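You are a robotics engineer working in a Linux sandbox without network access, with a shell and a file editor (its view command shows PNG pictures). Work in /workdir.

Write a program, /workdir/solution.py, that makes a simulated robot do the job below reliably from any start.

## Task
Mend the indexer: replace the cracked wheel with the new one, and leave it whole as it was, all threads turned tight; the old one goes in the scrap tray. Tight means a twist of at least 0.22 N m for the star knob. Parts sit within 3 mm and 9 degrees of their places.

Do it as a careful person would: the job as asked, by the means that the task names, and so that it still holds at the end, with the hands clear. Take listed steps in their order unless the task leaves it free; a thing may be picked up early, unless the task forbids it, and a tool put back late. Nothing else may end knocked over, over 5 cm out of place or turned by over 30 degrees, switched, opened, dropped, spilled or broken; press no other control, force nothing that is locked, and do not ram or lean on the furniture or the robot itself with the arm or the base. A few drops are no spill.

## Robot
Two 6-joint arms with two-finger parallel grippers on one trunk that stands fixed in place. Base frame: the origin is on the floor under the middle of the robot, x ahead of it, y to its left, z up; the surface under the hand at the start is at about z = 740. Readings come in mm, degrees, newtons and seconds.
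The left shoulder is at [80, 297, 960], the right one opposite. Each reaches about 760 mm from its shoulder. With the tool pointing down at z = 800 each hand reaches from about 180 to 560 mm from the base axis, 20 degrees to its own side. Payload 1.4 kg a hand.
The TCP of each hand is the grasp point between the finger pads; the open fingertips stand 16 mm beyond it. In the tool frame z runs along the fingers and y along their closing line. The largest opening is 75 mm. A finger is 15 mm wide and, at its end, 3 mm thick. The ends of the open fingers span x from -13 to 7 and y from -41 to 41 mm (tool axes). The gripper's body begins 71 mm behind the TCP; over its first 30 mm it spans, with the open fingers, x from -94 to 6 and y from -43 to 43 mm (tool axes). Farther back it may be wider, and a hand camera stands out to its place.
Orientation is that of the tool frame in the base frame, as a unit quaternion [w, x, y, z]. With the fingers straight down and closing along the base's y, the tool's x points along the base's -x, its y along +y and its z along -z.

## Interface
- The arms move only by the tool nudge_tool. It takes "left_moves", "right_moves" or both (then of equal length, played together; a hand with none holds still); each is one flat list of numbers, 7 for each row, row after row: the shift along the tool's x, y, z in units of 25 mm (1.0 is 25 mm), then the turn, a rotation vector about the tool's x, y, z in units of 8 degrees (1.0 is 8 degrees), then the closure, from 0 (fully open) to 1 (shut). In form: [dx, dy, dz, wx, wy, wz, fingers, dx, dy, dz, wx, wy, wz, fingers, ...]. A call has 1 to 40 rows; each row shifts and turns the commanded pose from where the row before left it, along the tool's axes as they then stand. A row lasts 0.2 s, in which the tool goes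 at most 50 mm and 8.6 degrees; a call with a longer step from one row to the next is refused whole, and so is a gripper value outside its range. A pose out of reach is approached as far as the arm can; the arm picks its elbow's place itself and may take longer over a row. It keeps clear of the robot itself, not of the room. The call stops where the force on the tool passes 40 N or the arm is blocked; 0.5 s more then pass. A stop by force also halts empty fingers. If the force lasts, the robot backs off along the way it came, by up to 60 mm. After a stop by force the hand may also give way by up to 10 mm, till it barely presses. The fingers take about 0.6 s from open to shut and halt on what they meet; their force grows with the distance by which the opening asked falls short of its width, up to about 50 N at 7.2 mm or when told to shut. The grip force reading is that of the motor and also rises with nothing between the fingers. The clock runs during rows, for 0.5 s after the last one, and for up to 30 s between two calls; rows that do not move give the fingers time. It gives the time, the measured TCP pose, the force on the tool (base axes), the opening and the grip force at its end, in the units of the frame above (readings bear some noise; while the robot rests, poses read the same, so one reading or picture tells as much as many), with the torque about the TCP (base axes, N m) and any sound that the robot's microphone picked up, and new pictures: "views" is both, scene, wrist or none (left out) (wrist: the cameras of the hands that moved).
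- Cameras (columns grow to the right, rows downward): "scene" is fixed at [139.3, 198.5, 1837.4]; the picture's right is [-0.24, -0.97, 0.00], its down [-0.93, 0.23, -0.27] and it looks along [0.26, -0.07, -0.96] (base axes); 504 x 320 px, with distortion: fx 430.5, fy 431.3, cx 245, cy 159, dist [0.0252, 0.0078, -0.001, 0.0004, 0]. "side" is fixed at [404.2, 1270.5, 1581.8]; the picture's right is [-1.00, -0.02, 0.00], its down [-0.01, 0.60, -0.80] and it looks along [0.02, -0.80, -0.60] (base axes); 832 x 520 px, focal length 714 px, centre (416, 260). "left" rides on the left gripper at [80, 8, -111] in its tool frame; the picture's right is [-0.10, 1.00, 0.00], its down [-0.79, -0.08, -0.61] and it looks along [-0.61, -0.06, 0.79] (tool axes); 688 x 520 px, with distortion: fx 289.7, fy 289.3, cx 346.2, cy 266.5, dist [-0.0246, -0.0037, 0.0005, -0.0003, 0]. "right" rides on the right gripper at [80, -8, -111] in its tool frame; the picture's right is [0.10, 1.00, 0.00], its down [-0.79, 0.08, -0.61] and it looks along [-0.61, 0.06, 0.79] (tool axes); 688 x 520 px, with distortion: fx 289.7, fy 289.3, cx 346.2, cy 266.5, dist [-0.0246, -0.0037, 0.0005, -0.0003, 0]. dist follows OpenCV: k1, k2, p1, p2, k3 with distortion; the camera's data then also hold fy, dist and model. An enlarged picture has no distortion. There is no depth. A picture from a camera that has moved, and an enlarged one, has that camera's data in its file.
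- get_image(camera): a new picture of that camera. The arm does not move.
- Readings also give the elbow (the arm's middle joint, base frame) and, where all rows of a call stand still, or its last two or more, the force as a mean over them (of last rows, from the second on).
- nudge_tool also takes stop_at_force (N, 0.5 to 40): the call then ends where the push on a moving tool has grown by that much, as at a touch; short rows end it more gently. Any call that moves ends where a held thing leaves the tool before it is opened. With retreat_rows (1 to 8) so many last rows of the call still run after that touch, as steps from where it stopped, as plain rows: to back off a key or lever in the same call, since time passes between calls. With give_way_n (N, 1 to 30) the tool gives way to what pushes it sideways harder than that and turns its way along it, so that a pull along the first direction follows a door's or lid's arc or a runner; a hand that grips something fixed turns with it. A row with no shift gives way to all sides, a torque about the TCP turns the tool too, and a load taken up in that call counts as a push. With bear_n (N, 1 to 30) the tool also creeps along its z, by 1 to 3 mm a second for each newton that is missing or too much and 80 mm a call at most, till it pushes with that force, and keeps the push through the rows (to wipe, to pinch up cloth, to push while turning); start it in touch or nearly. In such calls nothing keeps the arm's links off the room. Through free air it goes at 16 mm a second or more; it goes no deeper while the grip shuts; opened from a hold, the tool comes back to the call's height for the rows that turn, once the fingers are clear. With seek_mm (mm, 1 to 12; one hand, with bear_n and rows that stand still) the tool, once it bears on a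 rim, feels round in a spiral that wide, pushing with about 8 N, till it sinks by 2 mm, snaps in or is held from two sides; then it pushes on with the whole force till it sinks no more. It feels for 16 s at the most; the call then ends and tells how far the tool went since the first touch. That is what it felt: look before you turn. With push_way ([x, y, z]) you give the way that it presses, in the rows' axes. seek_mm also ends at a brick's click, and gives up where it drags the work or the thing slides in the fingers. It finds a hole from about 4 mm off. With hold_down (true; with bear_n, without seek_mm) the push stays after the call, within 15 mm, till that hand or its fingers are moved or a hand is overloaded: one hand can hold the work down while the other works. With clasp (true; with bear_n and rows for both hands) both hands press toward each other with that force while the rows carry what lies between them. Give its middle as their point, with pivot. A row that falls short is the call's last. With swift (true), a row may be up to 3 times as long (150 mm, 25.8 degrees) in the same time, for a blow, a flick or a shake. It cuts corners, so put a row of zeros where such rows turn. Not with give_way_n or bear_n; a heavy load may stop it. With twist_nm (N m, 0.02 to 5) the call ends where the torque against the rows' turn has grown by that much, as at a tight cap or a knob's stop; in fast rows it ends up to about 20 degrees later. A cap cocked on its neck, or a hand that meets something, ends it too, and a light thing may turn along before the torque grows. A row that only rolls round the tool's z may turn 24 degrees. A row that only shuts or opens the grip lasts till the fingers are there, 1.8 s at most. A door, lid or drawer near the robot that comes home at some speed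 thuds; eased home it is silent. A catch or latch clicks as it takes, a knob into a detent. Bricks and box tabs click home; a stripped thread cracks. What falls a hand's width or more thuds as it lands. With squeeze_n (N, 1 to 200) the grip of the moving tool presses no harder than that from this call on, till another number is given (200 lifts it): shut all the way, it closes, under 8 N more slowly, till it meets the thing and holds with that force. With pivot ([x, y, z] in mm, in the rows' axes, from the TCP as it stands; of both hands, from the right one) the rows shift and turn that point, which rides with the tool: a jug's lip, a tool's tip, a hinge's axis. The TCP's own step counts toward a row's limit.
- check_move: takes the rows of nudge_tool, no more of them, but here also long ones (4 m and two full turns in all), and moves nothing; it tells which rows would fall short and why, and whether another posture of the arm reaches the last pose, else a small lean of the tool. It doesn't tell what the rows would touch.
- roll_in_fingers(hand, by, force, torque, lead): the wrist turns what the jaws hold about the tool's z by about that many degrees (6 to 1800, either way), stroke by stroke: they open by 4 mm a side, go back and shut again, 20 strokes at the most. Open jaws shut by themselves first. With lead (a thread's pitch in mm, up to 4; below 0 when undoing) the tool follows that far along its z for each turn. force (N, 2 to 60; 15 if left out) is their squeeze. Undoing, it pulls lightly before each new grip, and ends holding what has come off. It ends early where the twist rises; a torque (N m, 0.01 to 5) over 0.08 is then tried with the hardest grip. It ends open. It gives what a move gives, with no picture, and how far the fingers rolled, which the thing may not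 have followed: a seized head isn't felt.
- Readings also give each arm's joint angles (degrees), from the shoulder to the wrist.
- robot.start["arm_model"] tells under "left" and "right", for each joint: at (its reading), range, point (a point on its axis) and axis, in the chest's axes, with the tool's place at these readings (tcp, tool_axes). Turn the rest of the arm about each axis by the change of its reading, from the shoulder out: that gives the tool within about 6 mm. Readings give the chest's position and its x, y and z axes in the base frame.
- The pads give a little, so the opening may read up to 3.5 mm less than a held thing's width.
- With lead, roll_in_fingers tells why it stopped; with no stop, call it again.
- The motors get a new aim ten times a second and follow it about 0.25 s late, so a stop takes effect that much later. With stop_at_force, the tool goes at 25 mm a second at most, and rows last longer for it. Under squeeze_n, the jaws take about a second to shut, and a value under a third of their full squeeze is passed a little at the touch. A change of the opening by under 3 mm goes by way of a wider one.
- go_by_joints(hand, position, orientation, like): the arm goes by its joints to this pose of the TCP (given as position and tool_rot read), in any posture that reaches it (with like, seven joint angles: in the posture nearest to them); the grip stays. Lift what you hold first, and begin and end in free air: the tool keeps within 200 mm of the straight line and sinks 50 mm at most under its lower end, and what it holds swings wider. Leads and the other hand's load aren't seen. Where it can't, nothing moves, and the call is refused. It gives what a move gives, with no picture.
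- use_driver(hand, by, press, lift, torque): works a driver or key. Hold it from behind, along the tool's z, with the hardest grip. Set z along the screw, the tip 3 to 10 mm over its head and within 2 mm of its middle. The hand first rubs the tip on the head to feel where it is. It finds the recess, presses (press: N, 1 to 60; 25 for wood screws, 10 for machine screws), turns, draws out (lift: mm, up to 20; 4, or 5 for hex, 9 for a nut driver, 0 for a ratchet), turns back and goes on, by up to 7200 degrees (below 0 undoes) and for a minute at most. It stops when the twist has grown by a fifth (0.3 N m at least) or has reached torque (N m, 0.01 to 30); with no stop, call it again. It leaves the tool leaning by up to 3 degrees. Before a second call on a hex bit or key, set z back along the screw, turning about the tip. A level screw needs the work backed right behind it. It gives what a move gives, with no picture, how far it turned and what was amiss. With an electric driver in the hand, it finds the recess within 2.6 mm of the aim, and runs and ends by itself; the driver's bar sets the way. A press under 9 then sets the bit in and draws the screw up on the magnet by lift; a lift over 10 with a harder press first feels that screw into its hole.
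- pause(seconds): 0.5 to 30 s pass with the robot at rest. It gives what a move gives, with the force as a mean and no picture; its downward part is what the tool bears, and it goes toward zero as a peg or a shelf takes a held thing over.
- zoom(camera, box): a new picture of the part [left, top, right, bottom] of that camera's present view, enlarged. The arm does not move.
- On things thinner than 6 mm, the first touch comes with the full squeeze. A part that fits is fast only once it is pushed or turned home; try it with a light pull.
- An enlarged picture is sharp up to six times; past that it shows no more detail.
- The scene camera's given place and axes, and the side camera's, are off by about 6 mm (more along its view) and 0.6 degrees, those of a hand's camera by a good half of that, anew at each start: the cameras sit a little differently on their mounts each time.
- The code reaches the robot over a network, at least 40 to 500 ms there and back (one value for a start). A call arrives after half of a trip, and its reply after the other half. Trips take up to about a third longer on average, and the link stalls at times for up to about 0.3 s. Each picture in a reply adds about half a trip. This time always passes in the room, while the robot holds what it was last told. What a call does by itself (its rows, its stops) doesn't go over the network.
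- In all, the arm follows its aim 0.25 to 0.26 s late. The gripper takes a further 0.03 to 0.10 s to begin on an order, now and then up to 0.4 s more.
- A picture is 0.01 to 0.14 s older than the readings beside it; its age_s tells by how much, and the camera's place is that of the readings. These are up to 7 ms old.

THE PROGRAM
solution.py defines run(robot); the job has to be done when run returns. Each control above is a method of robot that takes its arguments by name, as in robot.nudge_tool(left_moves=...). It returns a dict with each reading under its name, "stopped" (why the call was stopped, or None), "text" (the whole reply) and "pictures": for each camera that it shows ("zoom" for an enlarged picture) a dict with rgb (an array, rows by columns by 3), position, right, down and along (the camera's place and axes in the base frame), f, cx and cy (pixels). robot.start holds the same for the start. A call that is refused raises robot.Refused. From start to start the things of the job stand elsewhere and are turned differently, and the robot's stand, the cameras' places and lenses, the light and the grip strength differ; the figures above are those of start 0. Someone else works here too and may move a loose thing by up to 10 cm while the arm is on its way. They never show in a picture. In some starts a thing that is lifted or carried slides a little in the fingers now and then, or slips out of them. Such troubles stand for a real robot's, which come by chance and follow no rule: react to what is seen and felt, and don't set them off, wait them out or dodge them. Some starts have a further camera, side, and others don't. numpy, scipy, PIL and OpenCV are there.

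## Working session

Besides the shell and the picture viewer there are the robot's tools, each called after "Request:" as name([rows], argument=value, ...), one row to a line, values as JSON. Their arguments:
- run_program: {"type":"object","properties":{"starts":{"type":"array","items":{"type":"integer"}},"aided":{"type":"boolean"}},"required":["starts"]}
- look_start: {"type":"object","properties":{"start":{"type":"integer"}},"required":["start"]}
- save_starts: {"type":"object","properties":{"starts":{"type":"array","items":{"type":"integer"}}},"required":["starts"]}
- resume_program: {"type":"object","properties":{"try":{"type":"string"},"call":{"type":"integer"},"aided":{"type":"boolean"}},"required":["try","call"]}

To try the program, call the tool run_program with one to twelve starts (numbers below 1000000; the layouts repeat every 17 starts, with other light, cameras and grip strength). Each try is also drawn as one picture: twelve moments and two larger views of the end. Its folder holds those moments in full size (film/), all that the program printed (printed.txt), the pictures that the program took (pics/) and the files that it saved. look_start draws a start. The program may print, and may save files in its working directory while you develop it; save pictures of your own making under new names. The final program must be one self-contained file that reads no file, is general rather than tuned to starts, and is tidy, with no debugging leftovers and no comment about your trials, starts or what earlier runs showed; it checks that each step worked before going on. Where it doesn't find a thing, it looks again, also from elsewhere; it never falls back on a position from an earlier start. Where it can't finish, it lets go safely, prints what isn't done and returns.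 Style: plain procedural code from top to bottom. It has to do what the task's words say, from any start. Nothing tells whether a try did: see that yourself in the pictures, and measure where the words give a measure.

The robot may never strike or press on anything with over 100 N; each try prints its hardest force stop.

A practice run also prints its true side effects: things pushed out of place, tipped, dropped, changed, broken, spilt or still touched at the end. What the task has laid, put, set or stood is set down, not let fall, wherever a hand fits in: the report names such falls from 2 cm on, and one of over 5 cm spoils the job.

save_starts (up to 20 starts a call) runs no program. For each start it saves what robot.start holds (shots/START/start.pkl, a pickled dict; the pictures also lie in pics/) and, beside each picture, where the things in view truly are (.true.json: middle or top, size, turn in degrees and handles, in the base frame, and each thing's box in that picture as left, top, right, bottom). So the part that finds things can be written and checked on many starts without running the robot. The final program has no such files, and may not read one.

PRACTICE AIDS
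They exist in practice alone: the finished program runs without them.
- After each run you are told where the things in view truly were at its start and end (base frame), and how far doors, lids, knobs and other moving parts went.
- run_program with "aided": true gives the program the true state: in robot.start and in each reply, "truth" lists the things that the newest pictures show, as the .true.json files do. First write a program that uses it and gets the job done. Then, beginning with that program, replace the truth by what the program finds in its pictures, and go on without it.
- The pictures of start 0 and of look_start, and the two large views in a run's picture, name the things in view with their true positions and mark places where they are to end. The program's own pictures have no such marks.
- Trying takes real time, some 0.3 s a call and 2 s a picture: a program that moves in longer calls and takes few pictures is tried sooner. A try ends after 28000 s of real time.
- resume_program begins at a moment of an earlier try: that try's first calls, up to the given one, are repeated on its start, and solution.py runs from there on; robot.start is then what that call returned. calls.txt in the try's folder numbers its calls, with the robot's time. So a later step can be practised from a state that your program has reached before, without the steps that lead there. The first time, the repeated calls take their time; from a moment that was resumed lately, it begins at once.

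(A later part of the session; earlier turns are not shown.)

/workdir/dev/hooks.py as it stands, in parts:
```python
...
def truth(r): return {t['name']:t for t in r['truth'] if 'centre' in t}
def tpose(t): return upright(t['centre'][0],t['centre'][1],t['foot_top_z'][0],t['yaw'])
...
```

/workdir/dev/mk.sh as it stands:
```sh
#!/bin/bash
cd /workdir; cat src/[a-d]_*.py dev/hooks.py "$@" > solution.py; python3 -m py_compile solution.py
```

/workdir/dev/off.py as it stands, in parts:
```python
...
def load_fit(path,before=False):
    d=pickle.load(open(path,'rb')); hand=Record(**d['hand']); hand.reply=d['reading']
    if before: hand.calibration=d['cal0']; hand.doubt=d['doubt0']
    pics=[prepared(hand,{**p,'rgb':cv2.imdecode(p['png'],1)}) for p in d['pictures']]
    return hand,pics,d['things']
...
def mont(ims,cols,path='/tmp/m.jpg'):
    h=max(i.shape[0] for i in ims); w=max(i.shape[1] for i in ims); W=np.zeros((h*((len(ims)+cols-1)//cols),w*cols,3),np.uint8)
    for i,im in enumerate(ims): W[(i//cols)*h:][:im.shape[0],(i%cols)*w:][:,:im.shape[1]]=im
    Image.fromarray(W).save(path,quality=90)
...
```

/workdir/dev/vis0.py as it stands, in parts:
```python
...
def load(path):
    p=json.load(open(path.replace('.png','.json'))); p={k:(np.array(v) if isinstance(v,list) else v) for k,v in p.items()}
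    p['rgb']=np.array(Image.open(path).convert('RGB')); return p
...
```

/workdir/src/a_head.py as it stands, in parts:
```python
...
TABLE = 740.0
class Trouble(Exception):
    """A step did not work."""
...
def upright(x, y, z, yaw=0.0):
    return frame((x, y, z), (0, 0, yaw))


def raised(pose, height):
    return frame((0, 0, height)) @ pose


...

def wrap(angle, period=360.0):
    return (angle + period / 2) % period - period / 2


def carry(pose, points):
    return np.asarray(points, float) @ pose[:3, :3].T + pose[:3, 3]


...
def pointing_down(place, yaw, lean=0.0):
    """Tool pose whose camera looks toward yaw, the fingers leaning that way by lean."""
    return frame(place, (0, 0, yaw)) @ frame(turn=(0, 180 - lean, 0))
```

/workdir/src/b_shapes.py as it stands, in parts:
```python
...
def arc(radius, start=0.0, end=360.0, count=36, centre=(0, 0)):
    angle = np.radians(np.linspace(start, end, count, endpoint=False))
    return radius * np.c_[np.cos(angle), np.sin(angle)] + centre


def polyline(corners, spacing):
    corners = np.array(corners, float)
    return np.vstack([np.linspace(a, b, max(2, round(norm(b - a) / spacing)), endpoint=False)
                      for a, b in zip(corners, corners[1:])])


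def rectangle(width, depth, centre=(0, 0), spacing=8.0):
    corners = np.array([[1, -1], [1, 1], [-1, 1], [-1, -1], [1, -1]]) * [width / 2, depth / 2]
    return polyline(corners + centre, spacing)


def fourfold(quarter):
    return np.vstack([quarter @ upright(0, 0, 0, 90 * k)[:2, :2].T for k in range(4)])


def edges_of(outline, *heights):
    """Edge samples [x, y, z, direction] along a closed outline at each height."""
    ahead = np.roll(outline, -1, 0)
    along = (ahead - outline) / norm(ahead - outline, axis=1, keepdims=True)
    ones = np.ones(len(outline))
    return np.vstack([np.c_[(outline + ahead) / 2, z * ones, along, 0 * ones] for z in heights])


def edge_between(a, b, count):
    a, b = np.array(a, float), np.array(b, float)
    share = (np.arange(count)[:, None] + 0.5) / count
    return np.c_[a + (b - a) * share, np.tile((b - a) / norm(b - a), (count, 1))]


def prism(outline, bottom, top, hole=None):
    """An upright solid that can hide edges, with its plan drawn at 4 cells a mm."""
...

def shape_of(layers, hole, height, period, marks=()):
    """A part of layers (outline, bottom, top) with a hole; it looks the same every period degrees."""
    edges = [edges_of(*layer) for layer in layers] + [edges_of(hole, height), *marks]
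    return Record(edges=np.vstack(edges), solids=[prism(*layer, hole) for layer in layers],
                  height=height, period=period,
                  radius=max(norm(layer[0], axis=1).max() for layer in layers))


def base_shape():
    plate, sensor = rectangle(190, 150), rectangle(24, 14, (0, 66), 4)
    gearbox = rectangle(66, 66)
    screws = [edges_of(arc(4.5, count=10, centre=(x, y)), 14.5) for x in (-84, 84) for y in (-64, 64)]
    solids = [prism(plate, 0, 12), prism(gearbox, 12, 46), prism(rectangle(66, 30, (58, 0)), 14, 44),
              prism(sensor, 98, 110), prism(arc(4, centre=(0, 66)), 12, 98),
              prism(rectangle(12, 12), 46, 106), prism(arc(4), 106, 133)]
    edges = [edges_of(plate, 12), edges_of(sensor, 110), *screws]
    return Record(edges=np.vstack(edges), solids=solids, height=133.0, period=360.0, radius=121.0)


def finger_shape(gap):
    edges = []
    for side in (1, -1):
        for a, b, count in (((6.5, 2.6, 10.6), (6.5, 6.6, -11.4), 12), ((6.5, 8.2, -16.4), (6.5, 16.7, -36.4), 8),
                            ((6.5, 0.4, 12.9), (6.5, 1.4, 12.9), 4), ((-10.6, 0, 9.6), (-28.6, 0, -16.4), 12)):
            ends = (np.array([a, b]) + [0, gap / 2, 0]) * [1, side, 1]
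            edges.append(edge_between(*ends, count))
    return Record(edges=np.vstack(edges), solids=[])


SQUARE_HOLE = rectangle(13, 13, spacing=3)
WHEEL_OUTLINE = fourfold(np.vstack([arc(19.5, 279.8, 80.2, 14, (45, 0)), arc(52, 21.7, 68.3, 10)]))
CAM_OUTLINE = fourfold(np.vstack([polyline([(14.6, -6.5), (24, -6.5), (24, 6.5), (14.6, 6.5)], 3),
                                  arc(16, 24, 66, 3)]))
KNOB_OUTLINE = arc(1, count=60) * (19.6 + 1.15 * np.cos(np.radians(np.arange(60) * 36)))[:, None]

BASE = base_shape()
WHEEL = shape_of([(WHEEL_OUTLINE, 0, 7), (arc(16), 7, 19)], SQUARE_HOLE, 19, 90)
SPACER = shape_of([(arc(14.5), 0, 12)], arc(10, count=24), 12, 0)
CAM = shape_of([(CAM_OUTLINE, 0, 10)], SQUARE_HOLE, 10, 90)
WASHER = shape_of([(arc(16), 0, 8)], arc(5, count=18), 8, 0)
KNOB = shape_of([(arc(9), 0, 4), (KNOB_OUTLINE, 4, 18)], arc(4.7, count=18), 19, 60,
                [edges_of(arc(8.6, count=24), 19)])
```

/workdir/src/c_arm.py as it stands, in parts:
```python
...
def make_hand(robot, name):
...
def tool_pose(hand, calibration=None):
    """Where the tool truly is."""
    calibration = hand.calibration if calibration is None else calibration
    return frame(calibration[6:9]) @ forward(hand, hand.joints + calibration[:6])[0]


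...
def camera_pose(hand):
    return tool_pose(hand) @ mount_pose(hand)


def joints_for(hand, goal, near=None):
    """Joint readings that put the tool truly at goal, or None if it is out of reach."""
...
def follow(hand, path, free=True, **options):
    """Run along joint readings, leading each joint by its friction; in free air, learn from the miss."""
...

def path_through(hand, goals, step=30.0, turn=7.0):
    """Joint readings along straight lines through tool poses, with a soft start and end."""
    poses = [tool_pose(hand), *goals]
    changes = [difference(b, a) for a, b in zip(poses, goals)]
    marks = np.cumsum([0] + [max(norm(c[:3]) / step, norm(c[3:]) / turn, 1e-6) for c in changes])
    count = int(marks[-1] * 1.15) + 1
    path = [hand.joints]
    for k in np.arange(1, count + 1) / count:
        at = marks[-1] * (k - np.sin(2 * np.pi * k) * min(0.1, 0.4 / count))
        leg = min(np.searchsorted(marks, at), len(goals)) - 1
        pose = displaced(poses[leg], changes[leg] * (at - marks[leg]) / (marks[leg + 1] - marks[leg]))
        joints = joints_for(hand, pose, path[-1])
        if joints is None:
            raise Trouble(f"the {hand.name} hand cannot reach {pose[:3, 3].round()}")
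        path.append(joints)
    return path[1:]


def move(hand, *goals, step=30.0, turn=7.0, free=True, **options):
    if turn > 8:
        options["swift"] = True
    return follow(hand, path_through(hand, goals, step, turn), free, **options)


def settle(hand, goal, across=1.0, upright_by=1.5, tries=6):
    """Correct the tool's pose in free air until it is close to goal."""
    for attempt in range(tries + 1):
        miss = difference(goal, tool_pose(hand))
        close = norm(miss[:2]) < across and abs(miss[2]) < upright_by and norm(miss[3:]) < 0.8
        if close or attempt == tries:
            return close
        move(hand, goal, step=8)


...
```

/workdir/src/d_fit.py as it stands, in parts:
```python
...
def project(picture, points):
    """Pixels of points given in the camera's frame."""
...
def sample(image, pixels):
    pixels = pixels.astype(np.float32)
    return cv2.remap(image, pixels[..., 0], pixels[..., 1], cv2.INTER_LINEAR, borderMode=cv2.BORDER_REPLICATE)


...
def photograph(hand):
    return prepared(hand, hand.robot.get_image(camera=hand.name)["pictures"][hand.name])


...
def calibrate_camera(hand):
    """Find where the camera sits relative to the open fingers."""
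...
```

```bash
cd /workdir; python3 - <<'E'
s=open('src/b_shapes.py').read()
a=s.index('def shape_of'); b=s.index('def finger_shape'); c=s.index('SQUARE_HOLE =')
s=s[:a]+'''def shape_of(layers, hole, height, period, marks=()):
    """A part of layers (outline, bottom, top) with a hole; it looks the same every period degrees."""
    edges = [edges_of(*layer) for layer in layers] + [edges_of(hole, height), *marks]
    return Record(edges=np.vstack(edges), solids=[prism(*layer, hole) for layer in layers],
                  height=height, period=period, hole=hole,
                  radius=max(norm(layer[0], axis=1).max() for layer in layers))


def base_shape():
    plate, sensor, shaft = rectangle(189, 149), rectangle(23.8, 13.6, (0, 66), 4), rectangle(12, 12, spacing=3)
    corners = [(x, y) for x in (-1, 1) for y in (-1, 1)]
    edges = [edges_of(plate, 13), edges_of(sensor, 110), edges_of(shaft, 50, 106), edges_of(arc(3, count=12), 133)]
    edges += [edges_of(arc(4.4, count=10, centre=(83.1 * x, 63.7 * y)), 16) for x, y in corners]
    edges += [edge_between((6 * x, 6 * y, 52), (6 * x, 6 * y, 106), 12) for x, y in corners]
    solids = [prism(plate, 0, 13), prism(rectangle(66, 66), 13, 44), prism(rectangle(56, 30, (58, 0)), 14, 44),
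              prism(sensor, 98, 110), prism(arc(4, centre=(0, 66)), 13, 98),
              prism(shaft, 46, 106), prism(arc(4), 106, 132)]
    return Record(edges=np.vstack(edges), solids=solids, height=133.0, period=360.0, radius=121.0)


'''+s[b:c]+'''WHEEL_OUTLINE = fourfold(np.vstack([arc(19.5, 279.8, 80.2, 14, (45, 0)), arc(52, 21.7, 68.3, 10)]))
CAM_OUTLINE = fourfold(np.vstack([polyline([(13.2, -7), (24.1, -6.4), (24.1, 6.4), (13.2, 7)], 3),
                                  arc(14.95, 28, 62, 3)]))
KNOB_OUTLINE = arc(1, count=48) * (19.85 + 1.2 * np.cos(np.radians(np.arange(48) * 45)))[:, None]

BASE = base_shape()
WHEEL = shape_of([(WHEEL_OUTLINE, 0, 7.3), (arc(16.9), 7.3, 18.3)], rectangle(12.7, 12.7, spacing=3), 19, 90)
SPACER = shape_of([(arc(14.5), 0.2, 11.4)], arc(9.9, count=24), 12, 0)
CAM = shape_of([(CAM_OUTLINE, 0, 9.6)], rectangle(13.1, 13.1, spacing=3), 10, 90)
WASHER = shape_of([(arc(16), 0.2, 7.3)], arc(5.5, count=18), 8, 0)
KNOB = shape_of([(KNOB_OUTLINE, 4.6, 17.6)], arc(4.9, count=18), 19, 60, [edges_of(arc(8.6, count=24), 19)])
TRAY = shape_of([(rectangle(170, 170), 0, 28)], rectangle(161, 161), 28, 90)


'''
open('src/b_shapes.py','w').write(s)
s=open('src/c_arm.py').read()
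s=s.replace('''def settle(''','''def travel(hand, goal):
    """Swing to goal by the joints, which arches the path; both ends must be above the things on the table."""
    end = joints_for(hand, goal)
    if end is None:
        raise Trouble(f"the {hand.name} hand cannot reach {goal[:3, 3].round()}")
    swing = end - hand.joints
    rows = max(norm(goal[:3, 3] - tool_pose(hand)[:3, 3]) / 30, abs(swing[5] - swing[0]) / 6.5, abs(swing).max() / 7)
    return follow(hand, [hand.joints + share * swing for share in eased(rows)])


def settle(''')
s=s.replace('''def path_through(hand, goals, step=30.0, turn=7.0):
    """Joint readings along straight lines through tool poses, with a soft start and end."""''','''def eased(rows):
    """Shares of the way for about so many rows, with a soft start and end."""
    count = int(rows * 1.15) + 1
    shares = np.arange(1, count + 1) / count
    return np.minimum(shares - np.sin(2 * np.pi * shares) * min(0.1, 0.4 / count), 1)


def path_through(hand, goals, step=30.0, turn=7.0):
    """Joint readings along straight lines through tool poses."""''')
s=s.replace('''    count = int(marks[-1] * 1.15) + 1
    path = [hand.joints]
    for k in np.arange(1, count + 1) / count:
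        at = marks[-1] * (k - np.sin(2 * np.pi * k) * min(0.1, 0.4 / count))
''','''    path = [hand.joints]
    for at in marks[-1] * eased(marks[-1]):
''')
open('src/c_arm.py','w').write(s)
s=open('src/a_head.py').read()
s=s.replace('''def wrap(''','''def heading(yaw):
    return np.array([np.cos(np.radians(yaw)), np.sin(np.radians(yaw))])


def wrap(''')
open('src/a_head.py','w').write(s)
E
cat >> dev/hooks.py <<'E'
def snap(tag,hand,picture,**more):
    pickle.dump(dict(hand={k:v for k,v in vars(hand).items() if k not in('robot','reply','load')},reading={k:v for k,v in hand.reply.items() if k!='pictures'},things=[],
        pictures=[{**{k:v for k,v in picture.items() if k not in('tones','covered','rgb')},'png':cv2.imencode('.png',picture['rgb'])[1]}],**more),open(f'{tag}.pkl','wb'))
E
cat > dev/e8.py <<'E'
def lookout(hand,bearing,radius=320):
    return pointing_down([*(hand.points[0,:2]+radius*heading(bearing)),965],bearing)
def run(robot):
    L=make_hand(robot,'left'); R=make_hand(robot,'right'); T=truth(robot.start)
    if tool_pose(R)[2,3]<950: move(R,raised(tool_pose(R),40))
    travel(R,lookout(R,-10,280))
    for k,b in enumerate((-35,10,50)):
        travel(L,lookout(L,b))
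        if k==0: print(calibrate_camera(L),L.calibration[9:])
        snap(f'sv{k}',L,photograph(L),truth=T)
    B=tpose(T['indexer base']); c=B[:3,3]; be=np.degrees(np.arctan2(c[1]-300,c[0]-60))
    g=[g for g in [pointing_down(c+[0,0,195],be-30,lean) for lean in (0,8,16)] if joints_for(L,g) is not None][0]
    travel(L,g); snap('hover',L,photograph(L),truth=T)
    print(calibrate_camera(R),R.calibration[9:]); snap('right',R,photograph(R),truth=T)
E
dev/mk.sh dev/e8.py
```

```text
(no output)
```

Request:
run_program(starts=[17,18,19,20,21,22,23,24,25], aided=true)

```text
start 17: the program ran to its end; ended at 17 s after 12 calls; force stops 0; side effects: none; picture: runs/011_start17/film.png
truly, at the start (base frame, mm): indexer base middle [424.0, 162.0, 806.0], turned -104.0 degrees; new wheel middle [401.0, 530.0, 753.0], turned -135.0 degrees; pocket wheel middle [424.0, 162.0, 830.0], turned -104.0 degrees; timing cam middle [424.0, 162.0, 845.0], turned -104.0 degrees; clamp washer middle [424.0, 162.0, 854.0], turned -104.0 degrees; star knob middle [424.0, 162.0, 867.0], turned -104.0 degrees; cracked wheel middle [424.0, 162.0, 799.0], turned -104.0 degrees; scrap tray top [449.0, -80.0, 744.0], turned -88.0 degrees; scrap tray middle [449.0, -80.0, 754.0], turned -88.0 degrees; spares tray middle [426.0, 502.0, 745.0], turned -100.0 degrees; indexer leaflet middle [717.0, 188.0, 873.0], turned -108.0 degrees
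truly, at the end (base frame, mm): indexer base middle [424.0, 162.0, 806.0], turned -104.0 degrees; new wheel middle [401.0, 530.0, 753.0], turned -135.0 degrees; pocket wheel middle [424.0, 162.0, 830.0], turned -104.0 degrees; timing cam middle [424.0, 162.0, 845.0], turned -104.0 degrees; clamp washer middle [424.0, 162.0, 854.0], turned -104.0 degrees; star knob middle [424.0, 162.0, 867.0], turned -104.0 degrees; cracked wheel middle [424.0, 162.0, 799.0], turned -104.0 degrees; scrap tray top [449.0, -80.0, 744.0], turned -88.0 degrees; indexer leaflet middle [717.0, 188.0, 873.0], turned -108.0 degrees; scrap tray middle [449.0, -80.0, 754.0], turned -88.0 degrees; spares tray middle [426.0, 502.0, 745.0], turned -100.0 degrees
fit1 t=5.7 left dT [0. 0. 0. 0. 0. 0.] finge:1.00/72
True [ 0.41  0.42 -1.94 -0.04 -0.05  0.01]
fit2 t=3.5 right dT [0. 0. 0. 0. 0. 0.] finge:1.00/72
True [-0.85  2.52 -3.05  0.06 -0.17 -0.02]

start 18: the program ran to its end; ended at 19 s after 12 calls; force stops 0; side effects: none; picture: runs/011_start18/film.png
truly, at the start (base frame, mm): indexer base middle [349.0, 62.0, 806.0], turned -91.0 degrees; new wheel middle [366.0, 245.0, 749.0], turned 39.0 degrees; pocket wheel middle [349.0, 62.0, 830.0], turned -91.0 degrees; timing cam middle [349.0, 62.0, 845.0], turned -91.0 degrees; clamp washer middle [349.0, 62.0, 854.0], turned -91.0 degrees; star knob middle [349.0, 62.0, 867.0], turned -91.0 degrees; cracked wheel middle [349.0, 62.0, 799.0], turned -91.0 degrees; scrap tray top [399.0, -201.0, 744.0], turned -87.0 degrees; scrap tray middle [399.0, -201.0, 754.0], turned -87.0 degrees; spares tray middle [368.0, 413.0, 745.0], turned -82.0 degrees
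truly, at the end (base frame, mm): indexer base middle [349.0, 62.0, 806.0], turned -91.0 degrees; new wheel middle [366.0, 245.0, 749.0], turned 39.0 degrees; pocket wheel middle [349.0, 62.0, 830.0], turned -91.0 degrees; timing cam middle [349.0, 62.0, 845.0], turned -91.0 degrees; clamp washer middle [349.0, 62.0, 854.0], turned -91.0 degrees; star knob middle [349.0, 62.0, 867.0], turned -91.0 degrees; cracked wheel middle [349.0, 62.0, 799.0], turned -91.0 degrees; scrap tray top [399.0, -201.0, 744.0], turned -87.0 degrees; scrap tray middle [399.0, -201.0, 754.0], turned -87.0 degrees; indexer leaflet middle [716.0, 163.0, 873.0], turned -95.0 degrees; spares tray middle [368.0, 413.0, 745.0], turned -82.0 degrees
fit1 t=6.5 left dT [0. 0. 0. 0. 0. 0.] finge:1.00/72
True [-0.77  0.46  1.71  0.03 -0.1  -0.09]
fit2 t=2.7 right dT [0. 0. 0. 0. 0. 0.] finge:0.99/71
True [-0.92 -0.49  2.78  0.05 -0.13 -0.06]

start 19: the program ran to its end; ended at 18 s after 13 calls; force stops 0; side effects: none; picture: runs/011_start19/film.png
truly, at the start (base frame, mm): indexer base middle [361.0, 176.0, 806.0], turned -61.0 degrees; new wheel middle [400.0, 571.0, 753.0], turned 19.0 degrees; pocket wheel middle [361.0, 176.0, 830.0], turned -61.0 degrees; timing cam middle [361.0, 176.0, 845.0], turned -61.0 degrees; clamp washer middle [361.0, 176.0, 854.0], turned -61.0 degrees; star knob middle [361.0, 176.0, 867.0], turned -61.0 degrees; cracked wheel middle [361.0, 176.0, 799.0], turned -61.0 degrees; scrap tray top [387.0, -55.0, 744.0], turned -95.0 degrees; scrap tray middle [387.0, -55.0, 754.0], turned -95.0 degrees; spares tray middle [400.0, 550.0, 745.0], turned -121.0 degrees
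truly, at the end (base frame, mm): indexer base middle [361.0, 176.0, 806.0], turned -61.0 degrees; new wheel middle [400.0, 571.0, 753.0], turned 19.0 degrees; pocket wheel middle [361.0, 176.0, 830.0], turned -61.0 degrees; timing cam middle [361.0, 176.0, 845.0], turned -61.0 degrees; clamp washer middle [361.0, 176.0, 854.0], turned -61.0 degrees; star knob middle [361.0, 176.0, 867.0], turned -61.0 degrees; cracked wheel middle [361.0, 176.0, 799.0], turned -61.0 degrees; scrap tray top [387.0, -55.0, 744.0], turned -95.0 degrees; scrap tray middle [387.0, -55.0, 754.0], turned -95.0 degrees; indexer leaflet middle [707.0, 193.0, 873.0], turned -107.0 degrees; spares tray middle [400.0, 550.0, 745.0], turned -121.0 degrees
fit1 t=5.2 left dT [0. 0. 0. 0. 0. 0.] finge:1.00/72
True [-1.11 -3.26 -2.87  0.11 -0.13 -0.08]
fit2 t=3.0 right dT [0. 0. 0. 0. 0. 0.] finge:1.00/72
True [ 0.43  2.09 -0.98 -0.21 -0.09  0.14]

start 20: the program ran to its end; ended at 18 s after 12 calls; force stops 0; side effects: none; picture: runs/011_start20/film.png
truly, at the start (base frame, mm): indexer base middle [459.0, 99.0, 806.0], turned -127.0 degrees; new wheel middle [515.0, 463.0, 753.0], turned -54.0 degrees; pocket wheel middle [459.0, 99.0, 830.0], turned -127.0 degrees; timing cam middle [459.0, 99.0, 845.0], turned -127.0 degrees; clamp washer middle [459.0, 99.0, 854.0], turned -127.0 degrees; star knob middle [459.0, 99.0, 867.0], turned -127.0 degrees; cracked wheel middle [459.0, 99.0, 799.0], turned -127.0 degrees; scrap tray top [467.0, -146.0, 744.0], turned -86.0 degrees; scrap tray middle [467.0, -146.0, 754.0], turned -86.0 degrees
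truly, at the end (base frame, mm): indexer base middle [459.0, 99.0, 806.0], turned -127.0 degrees; new wheel middle [515.0, 463.0, 753.0], turned -54.0 degrees; wheel spacer middle [459.0, 99.0, 815.0], turned -127.0 degrees; pocket wheel middle [459.0, 99.0, 830.0], turned -127.0 degrees; timing cam middle [459.0, 99.0, 845.0], turned -127.0 degrees; clamp washer middle [459.0, 99.0, 854.0], turned -127.0 degrees; star knob middle [459.0, 99.0, 867.0], turned -127.0 degrees; cracked wheel middle [459.0, 99.0, 799.0], turned -127.0 degrees; scrap tray top [467.0, -146.0, 744.0], turned -86.0 degrees; scrap tray middle [467.0, -146.0, 754.0], turned -86.0 degrees; indexer leaflet middle [810.0, 230.0, 873.0], turned -79.0 degrees; spares tray middle [539.0, 470.0, 745.0], turned -81.0 degrees
fit1 t=5.5 left dT [0. 0. 0. 0. 0. 0.] finge:0.99/71
True [-2.09 -0.89  4.61  0.1   0.12 -0.09]
fit2 t=3.3 right dT [0. 0. 0. 0. 0. 0.] finge:0.99/71
True [ 1.39  0.35  3.07 -0.17 -0.04  0.09]

start 21: the program ran to its end; ended at 19 s after 13 calls; force stops 0; side effects: none; picture: runs/011_start21/film.png
truly, at the start (base frame, mm): indexer base middle [416.0, 225.0, 806.0], turned -105.0 degrees; new wheel middle [386.0, 460.0, 753.0], turned 32.0 degrees; pocket wheel middle [416.0, 225.0, 830.0], turned -105.0 degrees; timing cam middle [416.0, 225.0, 845.0], turned -105.0 degrees; clamp washer middle [416.0, 225.0, 854.0], turned -105.0 degrees; star knob middle [416.0, 225.0, 867.0], turned -105.0 degrees; cracked wheel middle [416.0, 225.0, 799.0], turned -105.0 degrees; scrap tray top [358.0, -46.0, 744.0], turned -97.0 degrees; scrap tray middle [358.0, -46.0, 754.0], turned -97.0 degrees; spares tray middle [380.0, 487.0, 745.0], turned -61.0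 degrees
truly, at the end (base frame, mm): indexer base middle [416.0, 225.0, 806.0], turned -105.0 degrees; new wheel middle [386.0, 460.0, 753.0], turned 32.0 degrees; pocket wheel middle [416.0, 225.0, 830.0], turned -105.0 degrees; timing cam middle [416.0, 225.0, 845.0], turned -105.0 degrees; clamp washer middle [416.0, 225.0, 854.0], turned -105.0 degrees; star knob middle [416.0, 225.0, 867.0], turned -105.0 degrees; cracked wheel middle [416.0, 225.0, 799.0], turned -105.0 degrees; scrap tray top [358.0, -46.0, 744.0], turned -97.0 degrees; spares tray middle [380.0, 487.0, 745.0], turned -61.0 degrees; scrap tray middle [358.0, -46.0, 754.0], turned -97.0 degrees; indexer leaflet middle [740.0, 228.0, 873.0], turned -102.0 degrees
fit1 t=5.9 left dT [0. 0. 0. 0. 0. 0.] finge:1.00/72
True [-1.79 -1.96 -4.   -0.01 -0.15  0.09]
fit2 t=3.2 right dT [0. 0. 0. 0. 0. 0.] finge:0.99/71
True [-2.05  0.34  1.03  0.2   0.09 -0.11]

start 22: the program ran to its end; ended at 19 s after 13 calls; force stops 0; side effects: none; picture: runs/011_start22/film.png
truly, at the start (base frame, mm): indexer base middle [336.0, 207.0, 806.0], turned -62.0 degrees; new wheel middle [418.0, 411.0, 753.0], turned -136.0 degrees; pocket wheel middle [336.0, 207.0, 830.0], turned -62.0 degrees; timing cam middle [336.0, 207.0, 845.0], turned -62.0 degrees; clamp washer middle [336.0, 207.0, 854.0], turned -62.0 degrees; star knob middle [336.0, 207.0, 867.0], turned -62.0 degrees; cracked wheel middle [336.0, 207.0, 799.0], turned -62.0 degrees; scrap tray top [396.0, -123.0, 744.0], turned -57.0 degrees; scrap tray middle [396.0, -123.0, 754.0], turned -57.0 degrees; spares tray middle [407.0, 429.0, 745.0], turned -92.0 degrees
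truly, at the end (base frame, mm): indexer base middle [336.0, 207.0, 806.0], turned -62.0 degrees; new wheel middle [418.0, 411.0, 753.0], turned -136.0 degrees; pocket wheel middle [336.0, 207.0, 830.0], turned -62.0 degrees; timing cam middle [336.0, 207.0, 845.0], turned -62.0 degrees; clamp washer middle [336.0, 207.0, 854.0], turned -62.0 degrees; star knob middle [336.0, 207.0, 867.0], turned -62.0 degrees; cracked wheel middle [336.0, 207.0, 799.0], turned -62.0 degrees; scrap tray top [396.0, -123.0, 744.0], turned -57.0 degrees; spares tray middle [407.0, 429.0, 745.0], turned -92.0 degrees; scrap tray middle [396.0, -123.0, 754.0], turned -57.0 degrees; indexer leaflet middle [759.0, 265.0, 873.0], turned -99.0 degrees
fit1 t=5.4 left dT [0. 0. 0. 0. 0. 0.] finge:0.99/71
True [-2.42  2.47 -1.1   0.02 -0.17  0.03]
fit2 t=3.1 right dT [0. 0. 0. 0. 0. 0.] finge:1.00/72
True [-2.62 -1.01  1.58  0.03 -0.1  -0.04]

start 23: the program ran to its end; ended at 19 s after 13 calls; force stops 0; side effects: none; picture: runs/011_start23/film.png
truly, at the start (base frame, mm): indexer base middle [373.0, 224.0, 806.0], turned -75.0 degrees; new wheel middle [385.0, 447.0, 753.0], turned 80.0 degrees; pocket wheel middle [373.0, 224.0, 830.0], turned -75.0 degrees; timing cam middle [373.0, 224.0, 845.0], turned -75.0 degrees; clamp washer middle [373.0, 224.0, 854.0], turned -75.0 degrees; star knob middle [373.0, 224.0, 867.0], turned -75.0 degrees; cracked wheel middle [373.0, 224.0, 799.0], turned -75.0 degrees; scrap tray top [336.0, -22.0, 744.0], turned -89.0 degrees; scrap tray middle [336.0, -22.0, 754.0], turned -89.0 degrees; spares tray middle [387.0, 474.0, 745.0], turned -107.0 degrees
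truly, at the end (base frame, mm): indexer base middle [373.0, 224.0, 806.0], turned -75.0 degrees; new wheel middle [385.0, 447.0, 753.0], turned 80.0 degrees; pocket wheel middle [373.0, 224.0, 830.0], turned -75.0 degrees; timing cam middle [373.0, 224.0, 845.0], turned -75.0 degrees; clamp washer middle [373.0, 224.0, 854.0], turned -75.0 degrees; star knob middle [373.0, 224.0, 867.0], turned -75.0 degrees; cracked wheel middle [373.0, 224.0, 799.0], turned -75.0 degrees; scrap tray top [336.0, -22.0, 744.0], turned -89.0 degrees; indexer leaflet middle [656.0, 170.0, 873.0], turned -98.0 degrees; scrap tray middle [336.0, -22.0, 754.0], turned -89.0 degrees; spares tray middle [387.0, 474.0, 745.0], turned -107.0 degrees
fit1 t=5.7 left dT [0. 0. 0. 0. 0. 0.] finge:0.97/70
True [ 1.53 -1.36  2.37  0.17  0.03 -0.11]
fit2 t=3.0 right dT [0. 0. 0. 0. 0. 0.] finge:0.99/71
True [-4.15  0.25  0.69 -0.01 -0.16 -0.06]

start 24: the program ran to its end; ended at 19 s after 12 calls; force stops 0; side effects: none; picture: runs/011_start24/film.png
truly, at the start (base frame, mm): indexer base middle [382.0, 173.0, 806.0], turned -67.0 degrees; new wheel middle [513.0, 410.0, 753.0], turned -85.0 degrees; pocket wheel middle [382.0, 173.0, 830.0], turned -67.0 degrees; timing cam middle [382.0, 173.0, 845.0], turned -67.0 degrees; clamp washer middle [382.0, 173.0, 854.0], turned -67.0 degrees; star knob middle [382.0, 173.0, 867.0], turned -67.0 degrees; cracked wheel middle [382.0, 173.0, 799.0], turned -67.0 degrees; scrap tray top [453.0, -140.0, 744.0], turned -83.0 degrees; scrap tray middle [453.0, -140.0, 754.0], turned -83.0 degrees; spares tray middle [505.0, 409.0, 745.0], turned -85.0 degrees
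truly, at the end (base frame, mm): indexer base middle [382.0, 173.0, 806.0], turned -67.0 degrees; new wheel middle [513.0, 410.0, 753.0], turned -85.0 degrees; pocket wheel middle [382.0, 173.0, 830.0], turned -67.0 degrees; timing cam middle [382.0, 173.0, 845.0], turned -67.0 degrees; clamp washer middle [382.0, 173.0, 854.0], turned -67.0 degrees; star knob middle [382.0, 173.0, 867.0], turned -67.0 degrees; cracked wheel middle [382.0, 173.0, 799.0], turned -67.0 degrees; scrap tray top [453.0, -140.0, 744.0], turned -83.0 degrees; spares tray middle [505.0, 409.0, 745.0], turned -85.0 degrees; scrap tray middle [453.0, -140.0, 754.0], turned -83.0 degrees; indexer leaflet middle [794.0, 181.0, 873.0], turned -89.0 degrees
fit1 t=5.9 left dT [0. 0. 0. 0. 0. 0.] finge:0.93/67
True [ 2.5   4.88 -2.15 -0.24 -0.09  0.16]
fit2 t=3.6 right dT [0. 0. 0. 0. 0. 0.] finge:0.99/71
True [-1.26  1.92  4.86  0.07 -0.09 -0.11]

start 25: the program ran to its end; ended at 19 s after 12 calls; force stops 0; side effects: none; picture: runs/011_start25/film.png
truly, at the start (base frame, mm): indexer base middle [481.0, 110.0, 806.0], turned -124.0 degrees; new wheel middle [571.0, 470.0, 753.0], turned -77.0 degrees; pocket wheel middle [481.0, 110.0, 830.0], turned -124.0 degrees; timing cam middle [481.0, 110.0, 845.0], turned -124.0 degrees; clamp washer middle [481.0, 110.0, 854.0], turned -124.0 degrees; star knob middle [481.0, 110.0, 867.0], turned -124.0 degrees; cracked wheel middle [481.0, 110.0, 799.0], turned -124.0 degrees; scrap tray top [550.0, -134.0, 744.0], turned -73.0 degrees; scrap tray middle [550.0, -134.0, 754.0], turned -73.0 degrees; spares tray middle [572.0, 478.0, 745.0], turned -55.0 degrees
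truly, at the end (base frame, mm): indexer base middle [481.0, 110.0, 806.0], turned -124.0 degrees; new wheel middle [571.0, 470.0, 753.0], turned -77.0 degrees; pocket wheel middle [481.0, 110.0, 830.0], turned -124.0 degrees; timing cam middle [481.0, 110.0, 845.0], turned -124.0 degrees; clamp washer middle [481.0, 110.0, 854.0], turned -124.0 degrees; star knob middle [481.0, 110.0, 867.0], turned -124.0 degrees; cracked wheel middle [481.0, 110.0, 799.0], turned -124.0 degrees; scrap tray top [550.0, -134.0, 744.0], turned -73.0 degrees; scrap tray middle [550.0, -134.0, 754.0], turned -73.0 degrees; indexer leaflet middle [853.0, 78.0, 873.0], turned -69.0 degrees; spares tray middle [572.0, 478.0, 745.0], turned -55.0 degrees
fit1 t=5.5 left dT [0. 0. 0. 0. 0. 0.] finge:0.97/70
True [ 2.23 -0.66 -3.51  0.1  -0.08 -0.07]
fit2 t=3.2 right dT [0. 0. 0. 0. 0. 0.] finge:1.00/72
True [-3.76  1.07  0.24  0.08 -0.07 -0.03]
```

Request:
run_program(starts=[26,27,28,29,30,31,32,33], aided=true)

```text
start 26: the program ran to its end; ended at 19 s after 12 calls; force stops 0; side effects: none; picture: runs/012_start26/film.png
truly, at the start (base frame, mm): indexer base middle [310.0, 81.0, 806.0], turned -41.0 degrees; new wheel middle [418.0, 410.0, 753.0], turned -78.0 degrees; pocket wheel middle [310.0, 81.0, 830.0], turned -41.0 degrees; timing cam middle [310.0, 81.0, 845.0], turned -41.0 degrees; clamp washer middle [310.0, 81.0, 854.0], turned -41.0 degrees; star knob middle [310.0, 81.0, 867.0], turned -41.0 degrees; cracked wheel middle [310.0, 81.0, 799.0], turned -41.0 degrees; scrap tray top [361.0, -150.0, 744.0], turned -98.0 degrees; scrap tray middle [361.0, -150.0, 754.0], turned -98.0 degrees; spares tray middle [410.0, 408.0, 745.0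], turned -78.0 degrees
truly, at the end (base frame, mm): indexer base middle [310.0, 81.0, 806.0], turned -41.0 degrees; new wheel middle [418.0, 410.0, 753.0], turned -78.0 degrees; pocket wheel middle [310.0, 81.0, 830.0], turned -41.0 degrees; timing cam middle [310.0, 81.0, 845.0], turned -41.0 degrees; clamp washer middle [310.0, 81.0, 854.0], turned -41.0 degrees; star knob middle [310.0, 81.0, 867.0], turned -41.0 degrees; cracked wheel middle [310.0, 81.0, 799.0], turned -41.0 degrees; scrap tray top [361.0, -150.0, 744.0], turned -98.0 degrees; scrap tray middle [361.0, -150.0, 754.0], turned -98.0 degrees; spares tray middle [410.0, 408.0, 745.0], turned -78.0 degrees; indexer leaflet middle [737.0, 173.0, 873.0], turned -90.0 degrees
fit1 t=5.4 left dT [0. 0. 0. 0. 0. 0.] finge:1.00/72
True [-2.51  1.12 -4.17  0.01 -0.06 -0.05]
fit2 t=3.1 right dT [0. 0. 0. 0. 0. 0.] finge:1.00/72
True [-3.61 -0.53 -0.78  0.09 -0.02 -0.02]

start 27: the program ran to its end; ended at 19 s after 12 calls; force stops 0; side effects: none; picture: runs/012_start27/film.png
truly, at the start (base frame, mm): indexer base middle [458.0, 163.0, 806.0], turned -143.0 degrees; new wheel middle [524.0, 526.0, 753.0], turned -162.0 degrees; pocket wheel middle [458.0, 163.0, 830.0], turned -143.0 degrees; timing cam middle [458.0, 163.0, 845.0], turned -143.0 degrees; clamp washer middle [458.0, 163.0, 854.0], turned -143.0 degrees; star knob middle [458.0, 163.0, 867.0], turned -143.0 degrees; cracked wheel middle [458.0, 163.0, 799.0], turned -143.0 degrees; scrap tray top [499.0, -97.0, 744.0], turned -120.0 degrees; scrap tray middle [499.0, -97.0, 754.0], turned -120.0 degrees; spares tray middle [547.0, 512.0, 745.0], turned -73.0 degrees
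truly, at the end (base frame, mm): indexer base middle [458.0, 163.0, 806.0], turned -143.0 degrees; new wheel middle [524.0, 526.0, 753.0], turned -162.0 degrees; pocket wheel middle [458.0, 163.0, 830.0], turned -143.0 degrees; timing cam middle [458.0, 163.0, 845.0], turned -143.0 degrees; clamp washer middle [458.0, 163.0, 854.0], turned -143.0 degrees; star knob middle [458.0, 163.0, 867.0], turned -143.0 degrees; cracked wheel middle [458.0, 163.0, 799.0], turned -143.0 degrees; scrap tray top [499.0, -97.0, 744.0], turned -120.0 degrees; scrap tray middle [499.0, -97.0, 754.0], turned -120.0 degrees; spares tray middle [547.0, 512.0, 745.0], turned -73.0 degrees
fit1 t=5.8 left dT [0. 0. 0. 0. 0. 0.] finge:0.92/66
True [ 3.55 -1.73 -3.04  0.06  0.01  0.03]
fit2 t=3.4 right dT [0. 0. 0. 0. 0. 0.] finge:0.97/70
True [-2.61  0.24  0.07 -0.11 -0.13  0.11]

start 28: the program ran to its end; ended at 21 s after 12 calls; force stops 0; side effects: none; picture: runs/012_start28/film.png
truly, at the start (base frame, mm): indexer base middle [426.0, 139.0, 806.0], turned -90.0 degrees; new wheel middle [557.0, 444.0, 753.0], turned -108.0 degrees; pocket wheel middle [426.0, 139.0, 830.0], turned -90.0 degrees; timing cam middle [426.0, 139.0, 845.0], turned -90.0 degrees; clamp washer middle [426.0, 139.0, 854.0], turned -90.0 degrees; star knob middle [426.0, 139.0, 867.0], turned -90.0 degrees; cracked wheel middle [426.0, 139.0, 799.0], turned -90.0 degrees; scrap tray top [506.0, -186.0, 744.0], turned -91.0 degrees; scrap tray middle [506.0, -186.0, 754.0], turned -91.0 degrees
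truly, at the end (base frame, mm): indexer base middle [426.0, 139.0, 806.0], turned -90.0 degrees; new wheel middle [557.0, 444.0, 753.0], turned -108.0 degrees; pocket wheel middle [426.0, 139.0, 830.0], turned -90.0 degrees; timing cam middle [426.0, 139.0, 845.0], turned -90.0 degrees; clamp washer middle [426.0, 139.0, 854.0], turned -90.0 degrees; star knob middle [426.0, 139.0, 867.0], turned -90.0 degrees; cracked wheel middle [426.0, 139.0, 799.0], turned -90.0 degrees; scrap tray top [506.0, -186.0, 744.0], turned -91.0 degrees; scrap tray middle [506.0, -186.0, 754.0], turned -91.0 degrees; indexer leaflet middle [808.0, 226.0, 873.0], turned -84.0 degrees; spares tray middle [536.0, 477.0, 745.0], turned -113.0 degrees
fit1 t=6.0 left dT [0. 0. 0. 0. 0. 0.] finge:0.93/67
True [-0.61 -0.49  1.25 -0.21 -0.04  0.2 ]
fit2 t=3.6 right dT [0. 0. 0. 0. 0. 0.] finge:1.00/72
True [-1.45  2.23  2.55 -0.05 -0.05  0.07]

start 29: the program ran to its end; ended at 18 s after 12 calls; force stops 0; side effects: none; picture: runs/012_start29/film.png
truly, at the start (base frame, mm): indexer base middle [426.0, 52.0, 806.0], turned -45.0 degrees; new wheel middle [402.0, 329.0, 753.0], turned 158.0 degrees; pocket wheel middle [426.0, 52.0, 830.0], turned -45.0 degrees; timing cam middle [426.0, 52.0, 845.0], turned -45.0 degrees; clamp washer middle [426.0, 52.0, 854.0], turned -45.0 degrees; star knob middle [426.0, 52.0, 867.0], turned -45.0 degrees; cracked wheel middle [426.0, 52.0, 799.0], turned -45.0 degrees; scrap tray top [407.0, -219.0, 744.0], turned -105.0 degrees; scrap tray middle [407.0, -219.0, 754.0], turned -105.0 degrees; spares tray middle [428.0, 309.0, 745.0], turned -80.0 degrees; indexer leaflet middle [712.0, 104.0, 873.0], turned -99.0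 degrees
truly, at the end (base frame, mm): indexer base middle [426.0, 52.0, 806.0], turned -45.0 degrees; new wheel middle [402.0, 329.0, 753.0], turned 158.0 degrees; wheel spacer middle [426.0, 52.0, 815.0], turned -45.0 degrees; pocket wheel middle [426.0, 52.0, 830.0], turned -45.0 degrees; timing cam middle [426.0, 52.0, 845.0], turned -45.0 degrees; clamp washer middle [426.0, 52.0, 854.0], turned -45.0 degrees; star knob middle [426.0, 52.0, 867.0], turned -45.0 degrees; cracked wheel middle [426.0, 52.0, 799.0], turned -45.0 degrees; scrap tray top [407.0, -219.0, 744.0], turned -105.0 degrees; scrap tray middle [407.0, -219.0, 754.0], turned -105.0 degrees; indexer leaflet middle [712.0, 104.0, 873.0], turned -99.0 degrees; spares tray middle [428.0, 309.0, 745.0], turned -80.0 degrees
fit1 t=4.9 left dT [0. 0. 0. 0. 0. 0.] finge:0.97/70
True [-1.07 -0.2   1.73  0.11 -0.03 -0.04]
fit2 t=2.7 right dT [0. 0. 0. 0. 0. 0.] finge:1.00/72
True [-4.69  0.59 -1.48 -0.08 -0.13  0.03]

start 30: the program ran to its end; ended at 22 s after 12 calls; force stops 0; side effects: none; picture: runs/012_start30/film.png
truly, at the start (base frame, mm): indexer base middle [358.0, 26.0, 806.0], turned -141.0 degrees; new wheel middle [351.0, 265.0, 753.0], turned 15.0 degrees; wheel spacer middle [358.0, 26.0, 815.0], turned -141.0 degrees; pocket wheel middle [358.0, 26.0, 830.0], turned -141.0 degrees; timing cam middle [358.0, 26.0, 845.0], turned -141.0 degrees; clamp washer middle [358.0, 26.0, 854.0], turned -141.0 degrees; star knob middle [358.0, 26.0, 867.0], turned -141.0 degrees; cracked wheel middle [358.0, 26.0, 799.0], turned -141.0 degrees; scrap tray top [406.0, -250.0, 744.0], turned -79.0 degrees; scrap tray middle [406.0, -250.0, 754.0], turned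 -79.0 degrees; spares tray middle [384.0, 263.0, 745.0], turned -78.0 degrees; indexer leaflet middle [664.0, -6.0, 873.0], turned -88.0 degrees
truly, at the end (base frame, mm): indexer base middle [358.0, 26.0, 806.0], turned -141.0 degrees; new wheel middle [351.0, 265.0, 753.0], turned 15.0 degrees; wheel spacer middle [358.0, 26.0, 815.0], turned -141.0 degrees; pocket wheel middle [358.0, 26.0, 830.0], turned -141.0 degrees; timing cam middle [358.0, 26.0, 845.0], turned -141.0 degrees; clamp washer middle [358.0, 26.0, 854.0], turned -141.0 degrees; star knob middle [358.0, 26.0, 867.0], turned -141.0 degrees; cracked wheel middle [358.0, 26.0, 799.0], turned -141.0 degrees; scrap tray top [406.0, -250.0, 744.0], turned -79.0 degrees; scrap tray middle [406.0, -250.0, 754.0], turned -79.0 degrees; spares tray middle [384.0, 263.0, 745.0], turned -78.0 degrees; indexer leaflet middle [664.0, -6.0, 873.0], turned -88.0 degrees
fit1 t=6.6 left dT [0. 0. 0. 0. 0. 0.] finge:0.99/71
True [-2.46 -1.34  0.84  0.24 -0.04 -0.11]
fit2 t=2.8 right dT [0. 0. 0. 0. 0. 0.] finge:0.99/71
True [-1.87 -1.04 -1.91  0.04 -0.07 -0.08]

start 31: the program ran to its end; ended at 19 s after 12 calls; force stops 0; side effects: none; picture: runs/012_start31/film.png
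truly, at the start (base frame, mm): indexer base middle [402.0, 105.0, 806.0], turned -53.0 degrees; new wheel middle [381.0, 442.0, 753.0], turned 23.0 degrees; pocket wheel middle [402.0, 105.0, 830.0], turned -53.0 degrees; timing cam middle [402.0, 105.0, 845.0], turned -53.0 degrees; clamp washer middle [402.0, 105.0, 854.0], turned -53.0 degrees; star knob middle [402.0, 105.0, 867.0], turned -53.0 degrees; cracked wheel middle [402.0, 105.0, 799.0], turned -53.0 degrees; scrap tray top [548.0, -239.0, 744.0], turned -93.0 degrees; spares tray middle [389.0, 421.0, 745.0], turned -118.0 degrees; scrap tray middle [548.0, -239.0, 754.0], turned -93.0 degrees
truly, at the end (base frame, mm): indexer base middle [402.0, 105.0, 806.0], turned -53.0 degrees; new wheel middle [381.0, 442.0, 753.0], turned 23.0 degrees; pocket wheel middle [402.0, 105.0, 830.0], turned -53.0 degrees; timing cam middle [402.0, 105.0, 845.0], turned -53.0 degrees; clamp washer middle [402.0, 105.0, 854.0], turned -53.0 degrees; star knob middle [402.0, 105.0, 867.0], turned -53.0 degrees; cracked wheel middle [402.0, 105.0, 799.0], turned -53.0 degrees; scrap tray top [548.0, -239.0, 744.0], turned -93.0 degrees; scrap tray middle [548.0, -239.0, 754.0], turned -93.0 degrees; spares tray middle [389.0, 421.0, 745.0], turned -118.0 degrees; indexer leaflet middle [776.0, 88.0, 873.0], turned -94.0 degrees
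fit1 t=5.3 left dT [0. 0. 0. 0. 0. 0.] finge:0.99/71
True [ 2.78 -1.23 -3.54 -0.06 -0.08  0.09]
fit2 t=3.1 right dT [0. 0. 0. 0. 0. 0.] finge:1.00/72
True [ 1.24  4.98 -2.59  0.08  0.   -0.02]

start 32: the program ran to its end; ended at 17 s after 12 calls; force stops 0; side effects: none; picture: runs/012_start32/film.png
truly, at the start (base frame, mm): indexer base middle [342.0, 44.0, 806.0], turned -41.0 degrees; new wheel middle [462.0, 282.0, 753.0], turned 167.0 degrees; pocket wheel middle [342.0, 44.0, 830.0], turned -41.0 degrees; timing cam middle [342.0, 44.0, 845.0], turned -41.0 degrees; clamp washer middle [342.0, 44.0, 854.0], turned -41.0 degrees; star knob middle [342.0, 44.0, 867.0], turned -41.0 degrees; cracked wheel middle [342.0, 44.0, 799.0], turned -41.0 degrees; scrap tray top [414.0, -280.0, 744.0], turned -70.0 degrees; scrap tray middle [414.0, -280.0, 754.0], turned -70.0 degrees; spares tray middle [461.0, 310.0, 745.0], turned -102.0 degrees
truly, at the end (base frame, mm): indexer base middle [342.0, 44.0, 806.0], turned -41.0 degrees; new wheel middle [462.0, 282.0, 753.0], turned 167.0 degrees; pocket wheel middle [342.0, 44.0, 830.0], turned -41.0 degrees; timing cam middle [342.0, 44.0, 845.0], turned -41.0 degrees; clamp washer middle [342.0, 44.0, 854.0], turned -41.0 degrees; star knob middle [342.0, 44.0, 867.0], turned -41.0 degrees; cracked wheel middle [342.0, 44.0, 799.0], turned -41.0 degrees; scrap tray top [414.0, -280.0, 744.0], turned -70.0 degrees; scrap tray middle [414.0, -280.0, 754.0], turned -70.0 degrees; spares tray middle [461.0, 310.0, 745.0], turned -102.0 degrees; indexer leaflet middle [776.0, 48.0, 873.0], turned -92.0 degrees
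fit1 t=4.8 left dT [0. 0. 0. 0. 0. 0.] finge:0.96/69
True [-1.9  -2.24 -0.68 -0.08  0.1   0.01]
fit2 t=2.6 right dT [0. 0. 0. 0. 0. 0.] finge:0.99/71
True [-2.36  0.84  3.45 -0.18 -0.05  0.17]

start 33: the program ran to its end; ended at 20 s after 12 calls; force stops 0; side effects: none; picture: runs/012_start33/film.png
truly, at the start (base frame, mm): indexer base middle [390.0, 54.0, 806.0], turned -122.0 degrees; new wheel middle [498.0, 310.0, 753.0], turned -52.0 degrees; pocket wheel middle [390.0, 54.0, 830.0], turned -122.0 degrees; timing cam middle [390.0, 54.0, 845.0], turned -122.0 degrees; clamp washer middle [390.0, 54.0, 854.0], turned -122.0 degrees; star knob middle [390.0, 54.0, 867.0], turned -122.0 degrees; cracked wheel middle [390.0, 54.0, 799.0], turned -122.0 degrees; scrap tray top [475.0, -223.0, 744.0], turned -57.0 degrees; scrap tray middle [475.0, -223.0, 754.0], turned -57.0 degrees; spares tray middle [510.0, 331.0, 745.0], turned -94.0 degrees
truly, at the end (base frame, mm): indexer base middle [390.0, 54.0, 806.0], turned -122.0 degrees; new wheel middle [498.0, 310.0, 753.0], turned -52.0 degrees; pocket wheel middle [390.0, 54.0, 830.0], turned -122.0 degrees; timing cam middle [390.0, 54.0, 845.0], turned -122.0 degrees; clamp washer middle [390.0, 54.0, 854.0], turned -122.0 degrees; star knob middle [390.0, 54.0, 867.0], turned -122.0 degrees; cracked wheel middle [390.0, 54.0, 799.0], turned -122.0 degrees; scrap tray top [475.0, -223.0, 744.0], turned -57.0 degrees; scrap tray middle [475.0, -223.0, 754.0], turned -57.0 degrees; spares tray middle [510.0, 331.0, 745.0], turned -94.0 degrees
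fit1 t=5.2 left dT [0. 0. 0. 0. 0. 0.] finge:0.99/71
True [-0.46 -1.33 -1.14  0.29 -0.03 -0.19]
fit2 t=2.9 right dT [0. 0. 0. 0. 0. 0.] finge:1.00/72
True [-2.44 -1.4   1.73 -0.17 -0.03  0.11]
```

```bash
cd /workdir; cat >> dev/off.py <<'E'
def load_snap(path):
    d=pickle.load(open(path,'rb')); hand,pics,_=load_fit(path); return hand,pics[0],d.get('truth')
def tpose(t): return upright(t['centre'][0],t['centre'][1],t['foot_top_z'][0],t['yaw'])
E
cat > /tmp/v.py <<'E'
exec(open('/workdir/dev/off.py').read())
ims=[]
for d in sorted(glob.glob('/workdir/runs/01[12]_*'))[::2][:8]:
    row=[]
    for k in ('sv0','sv1'):
        hand,pic,T=load_snap(d+f'/{k}.pkl')
        X,Y=np.meshgrid(np.arange(800,100,-3.),np.arange(850,-400,-3.),indexing='ij')
        P=carry(inv(camera_pose(hand)),np.dstack([X,Y,0*X+TABLE])); uv=project(pic,P)
        im=sample(pic['rgb'],uv); ok=(P[...,2]>0)&(uv>0).all(2)&(uv<[688,520]).all(2)&(sample(pic['covered'],uv)==0); im[~ok]=0
        ims.append(im)
mont(ims,4)
E
python3 /tmp/v.py
```

```text
(no output)
```

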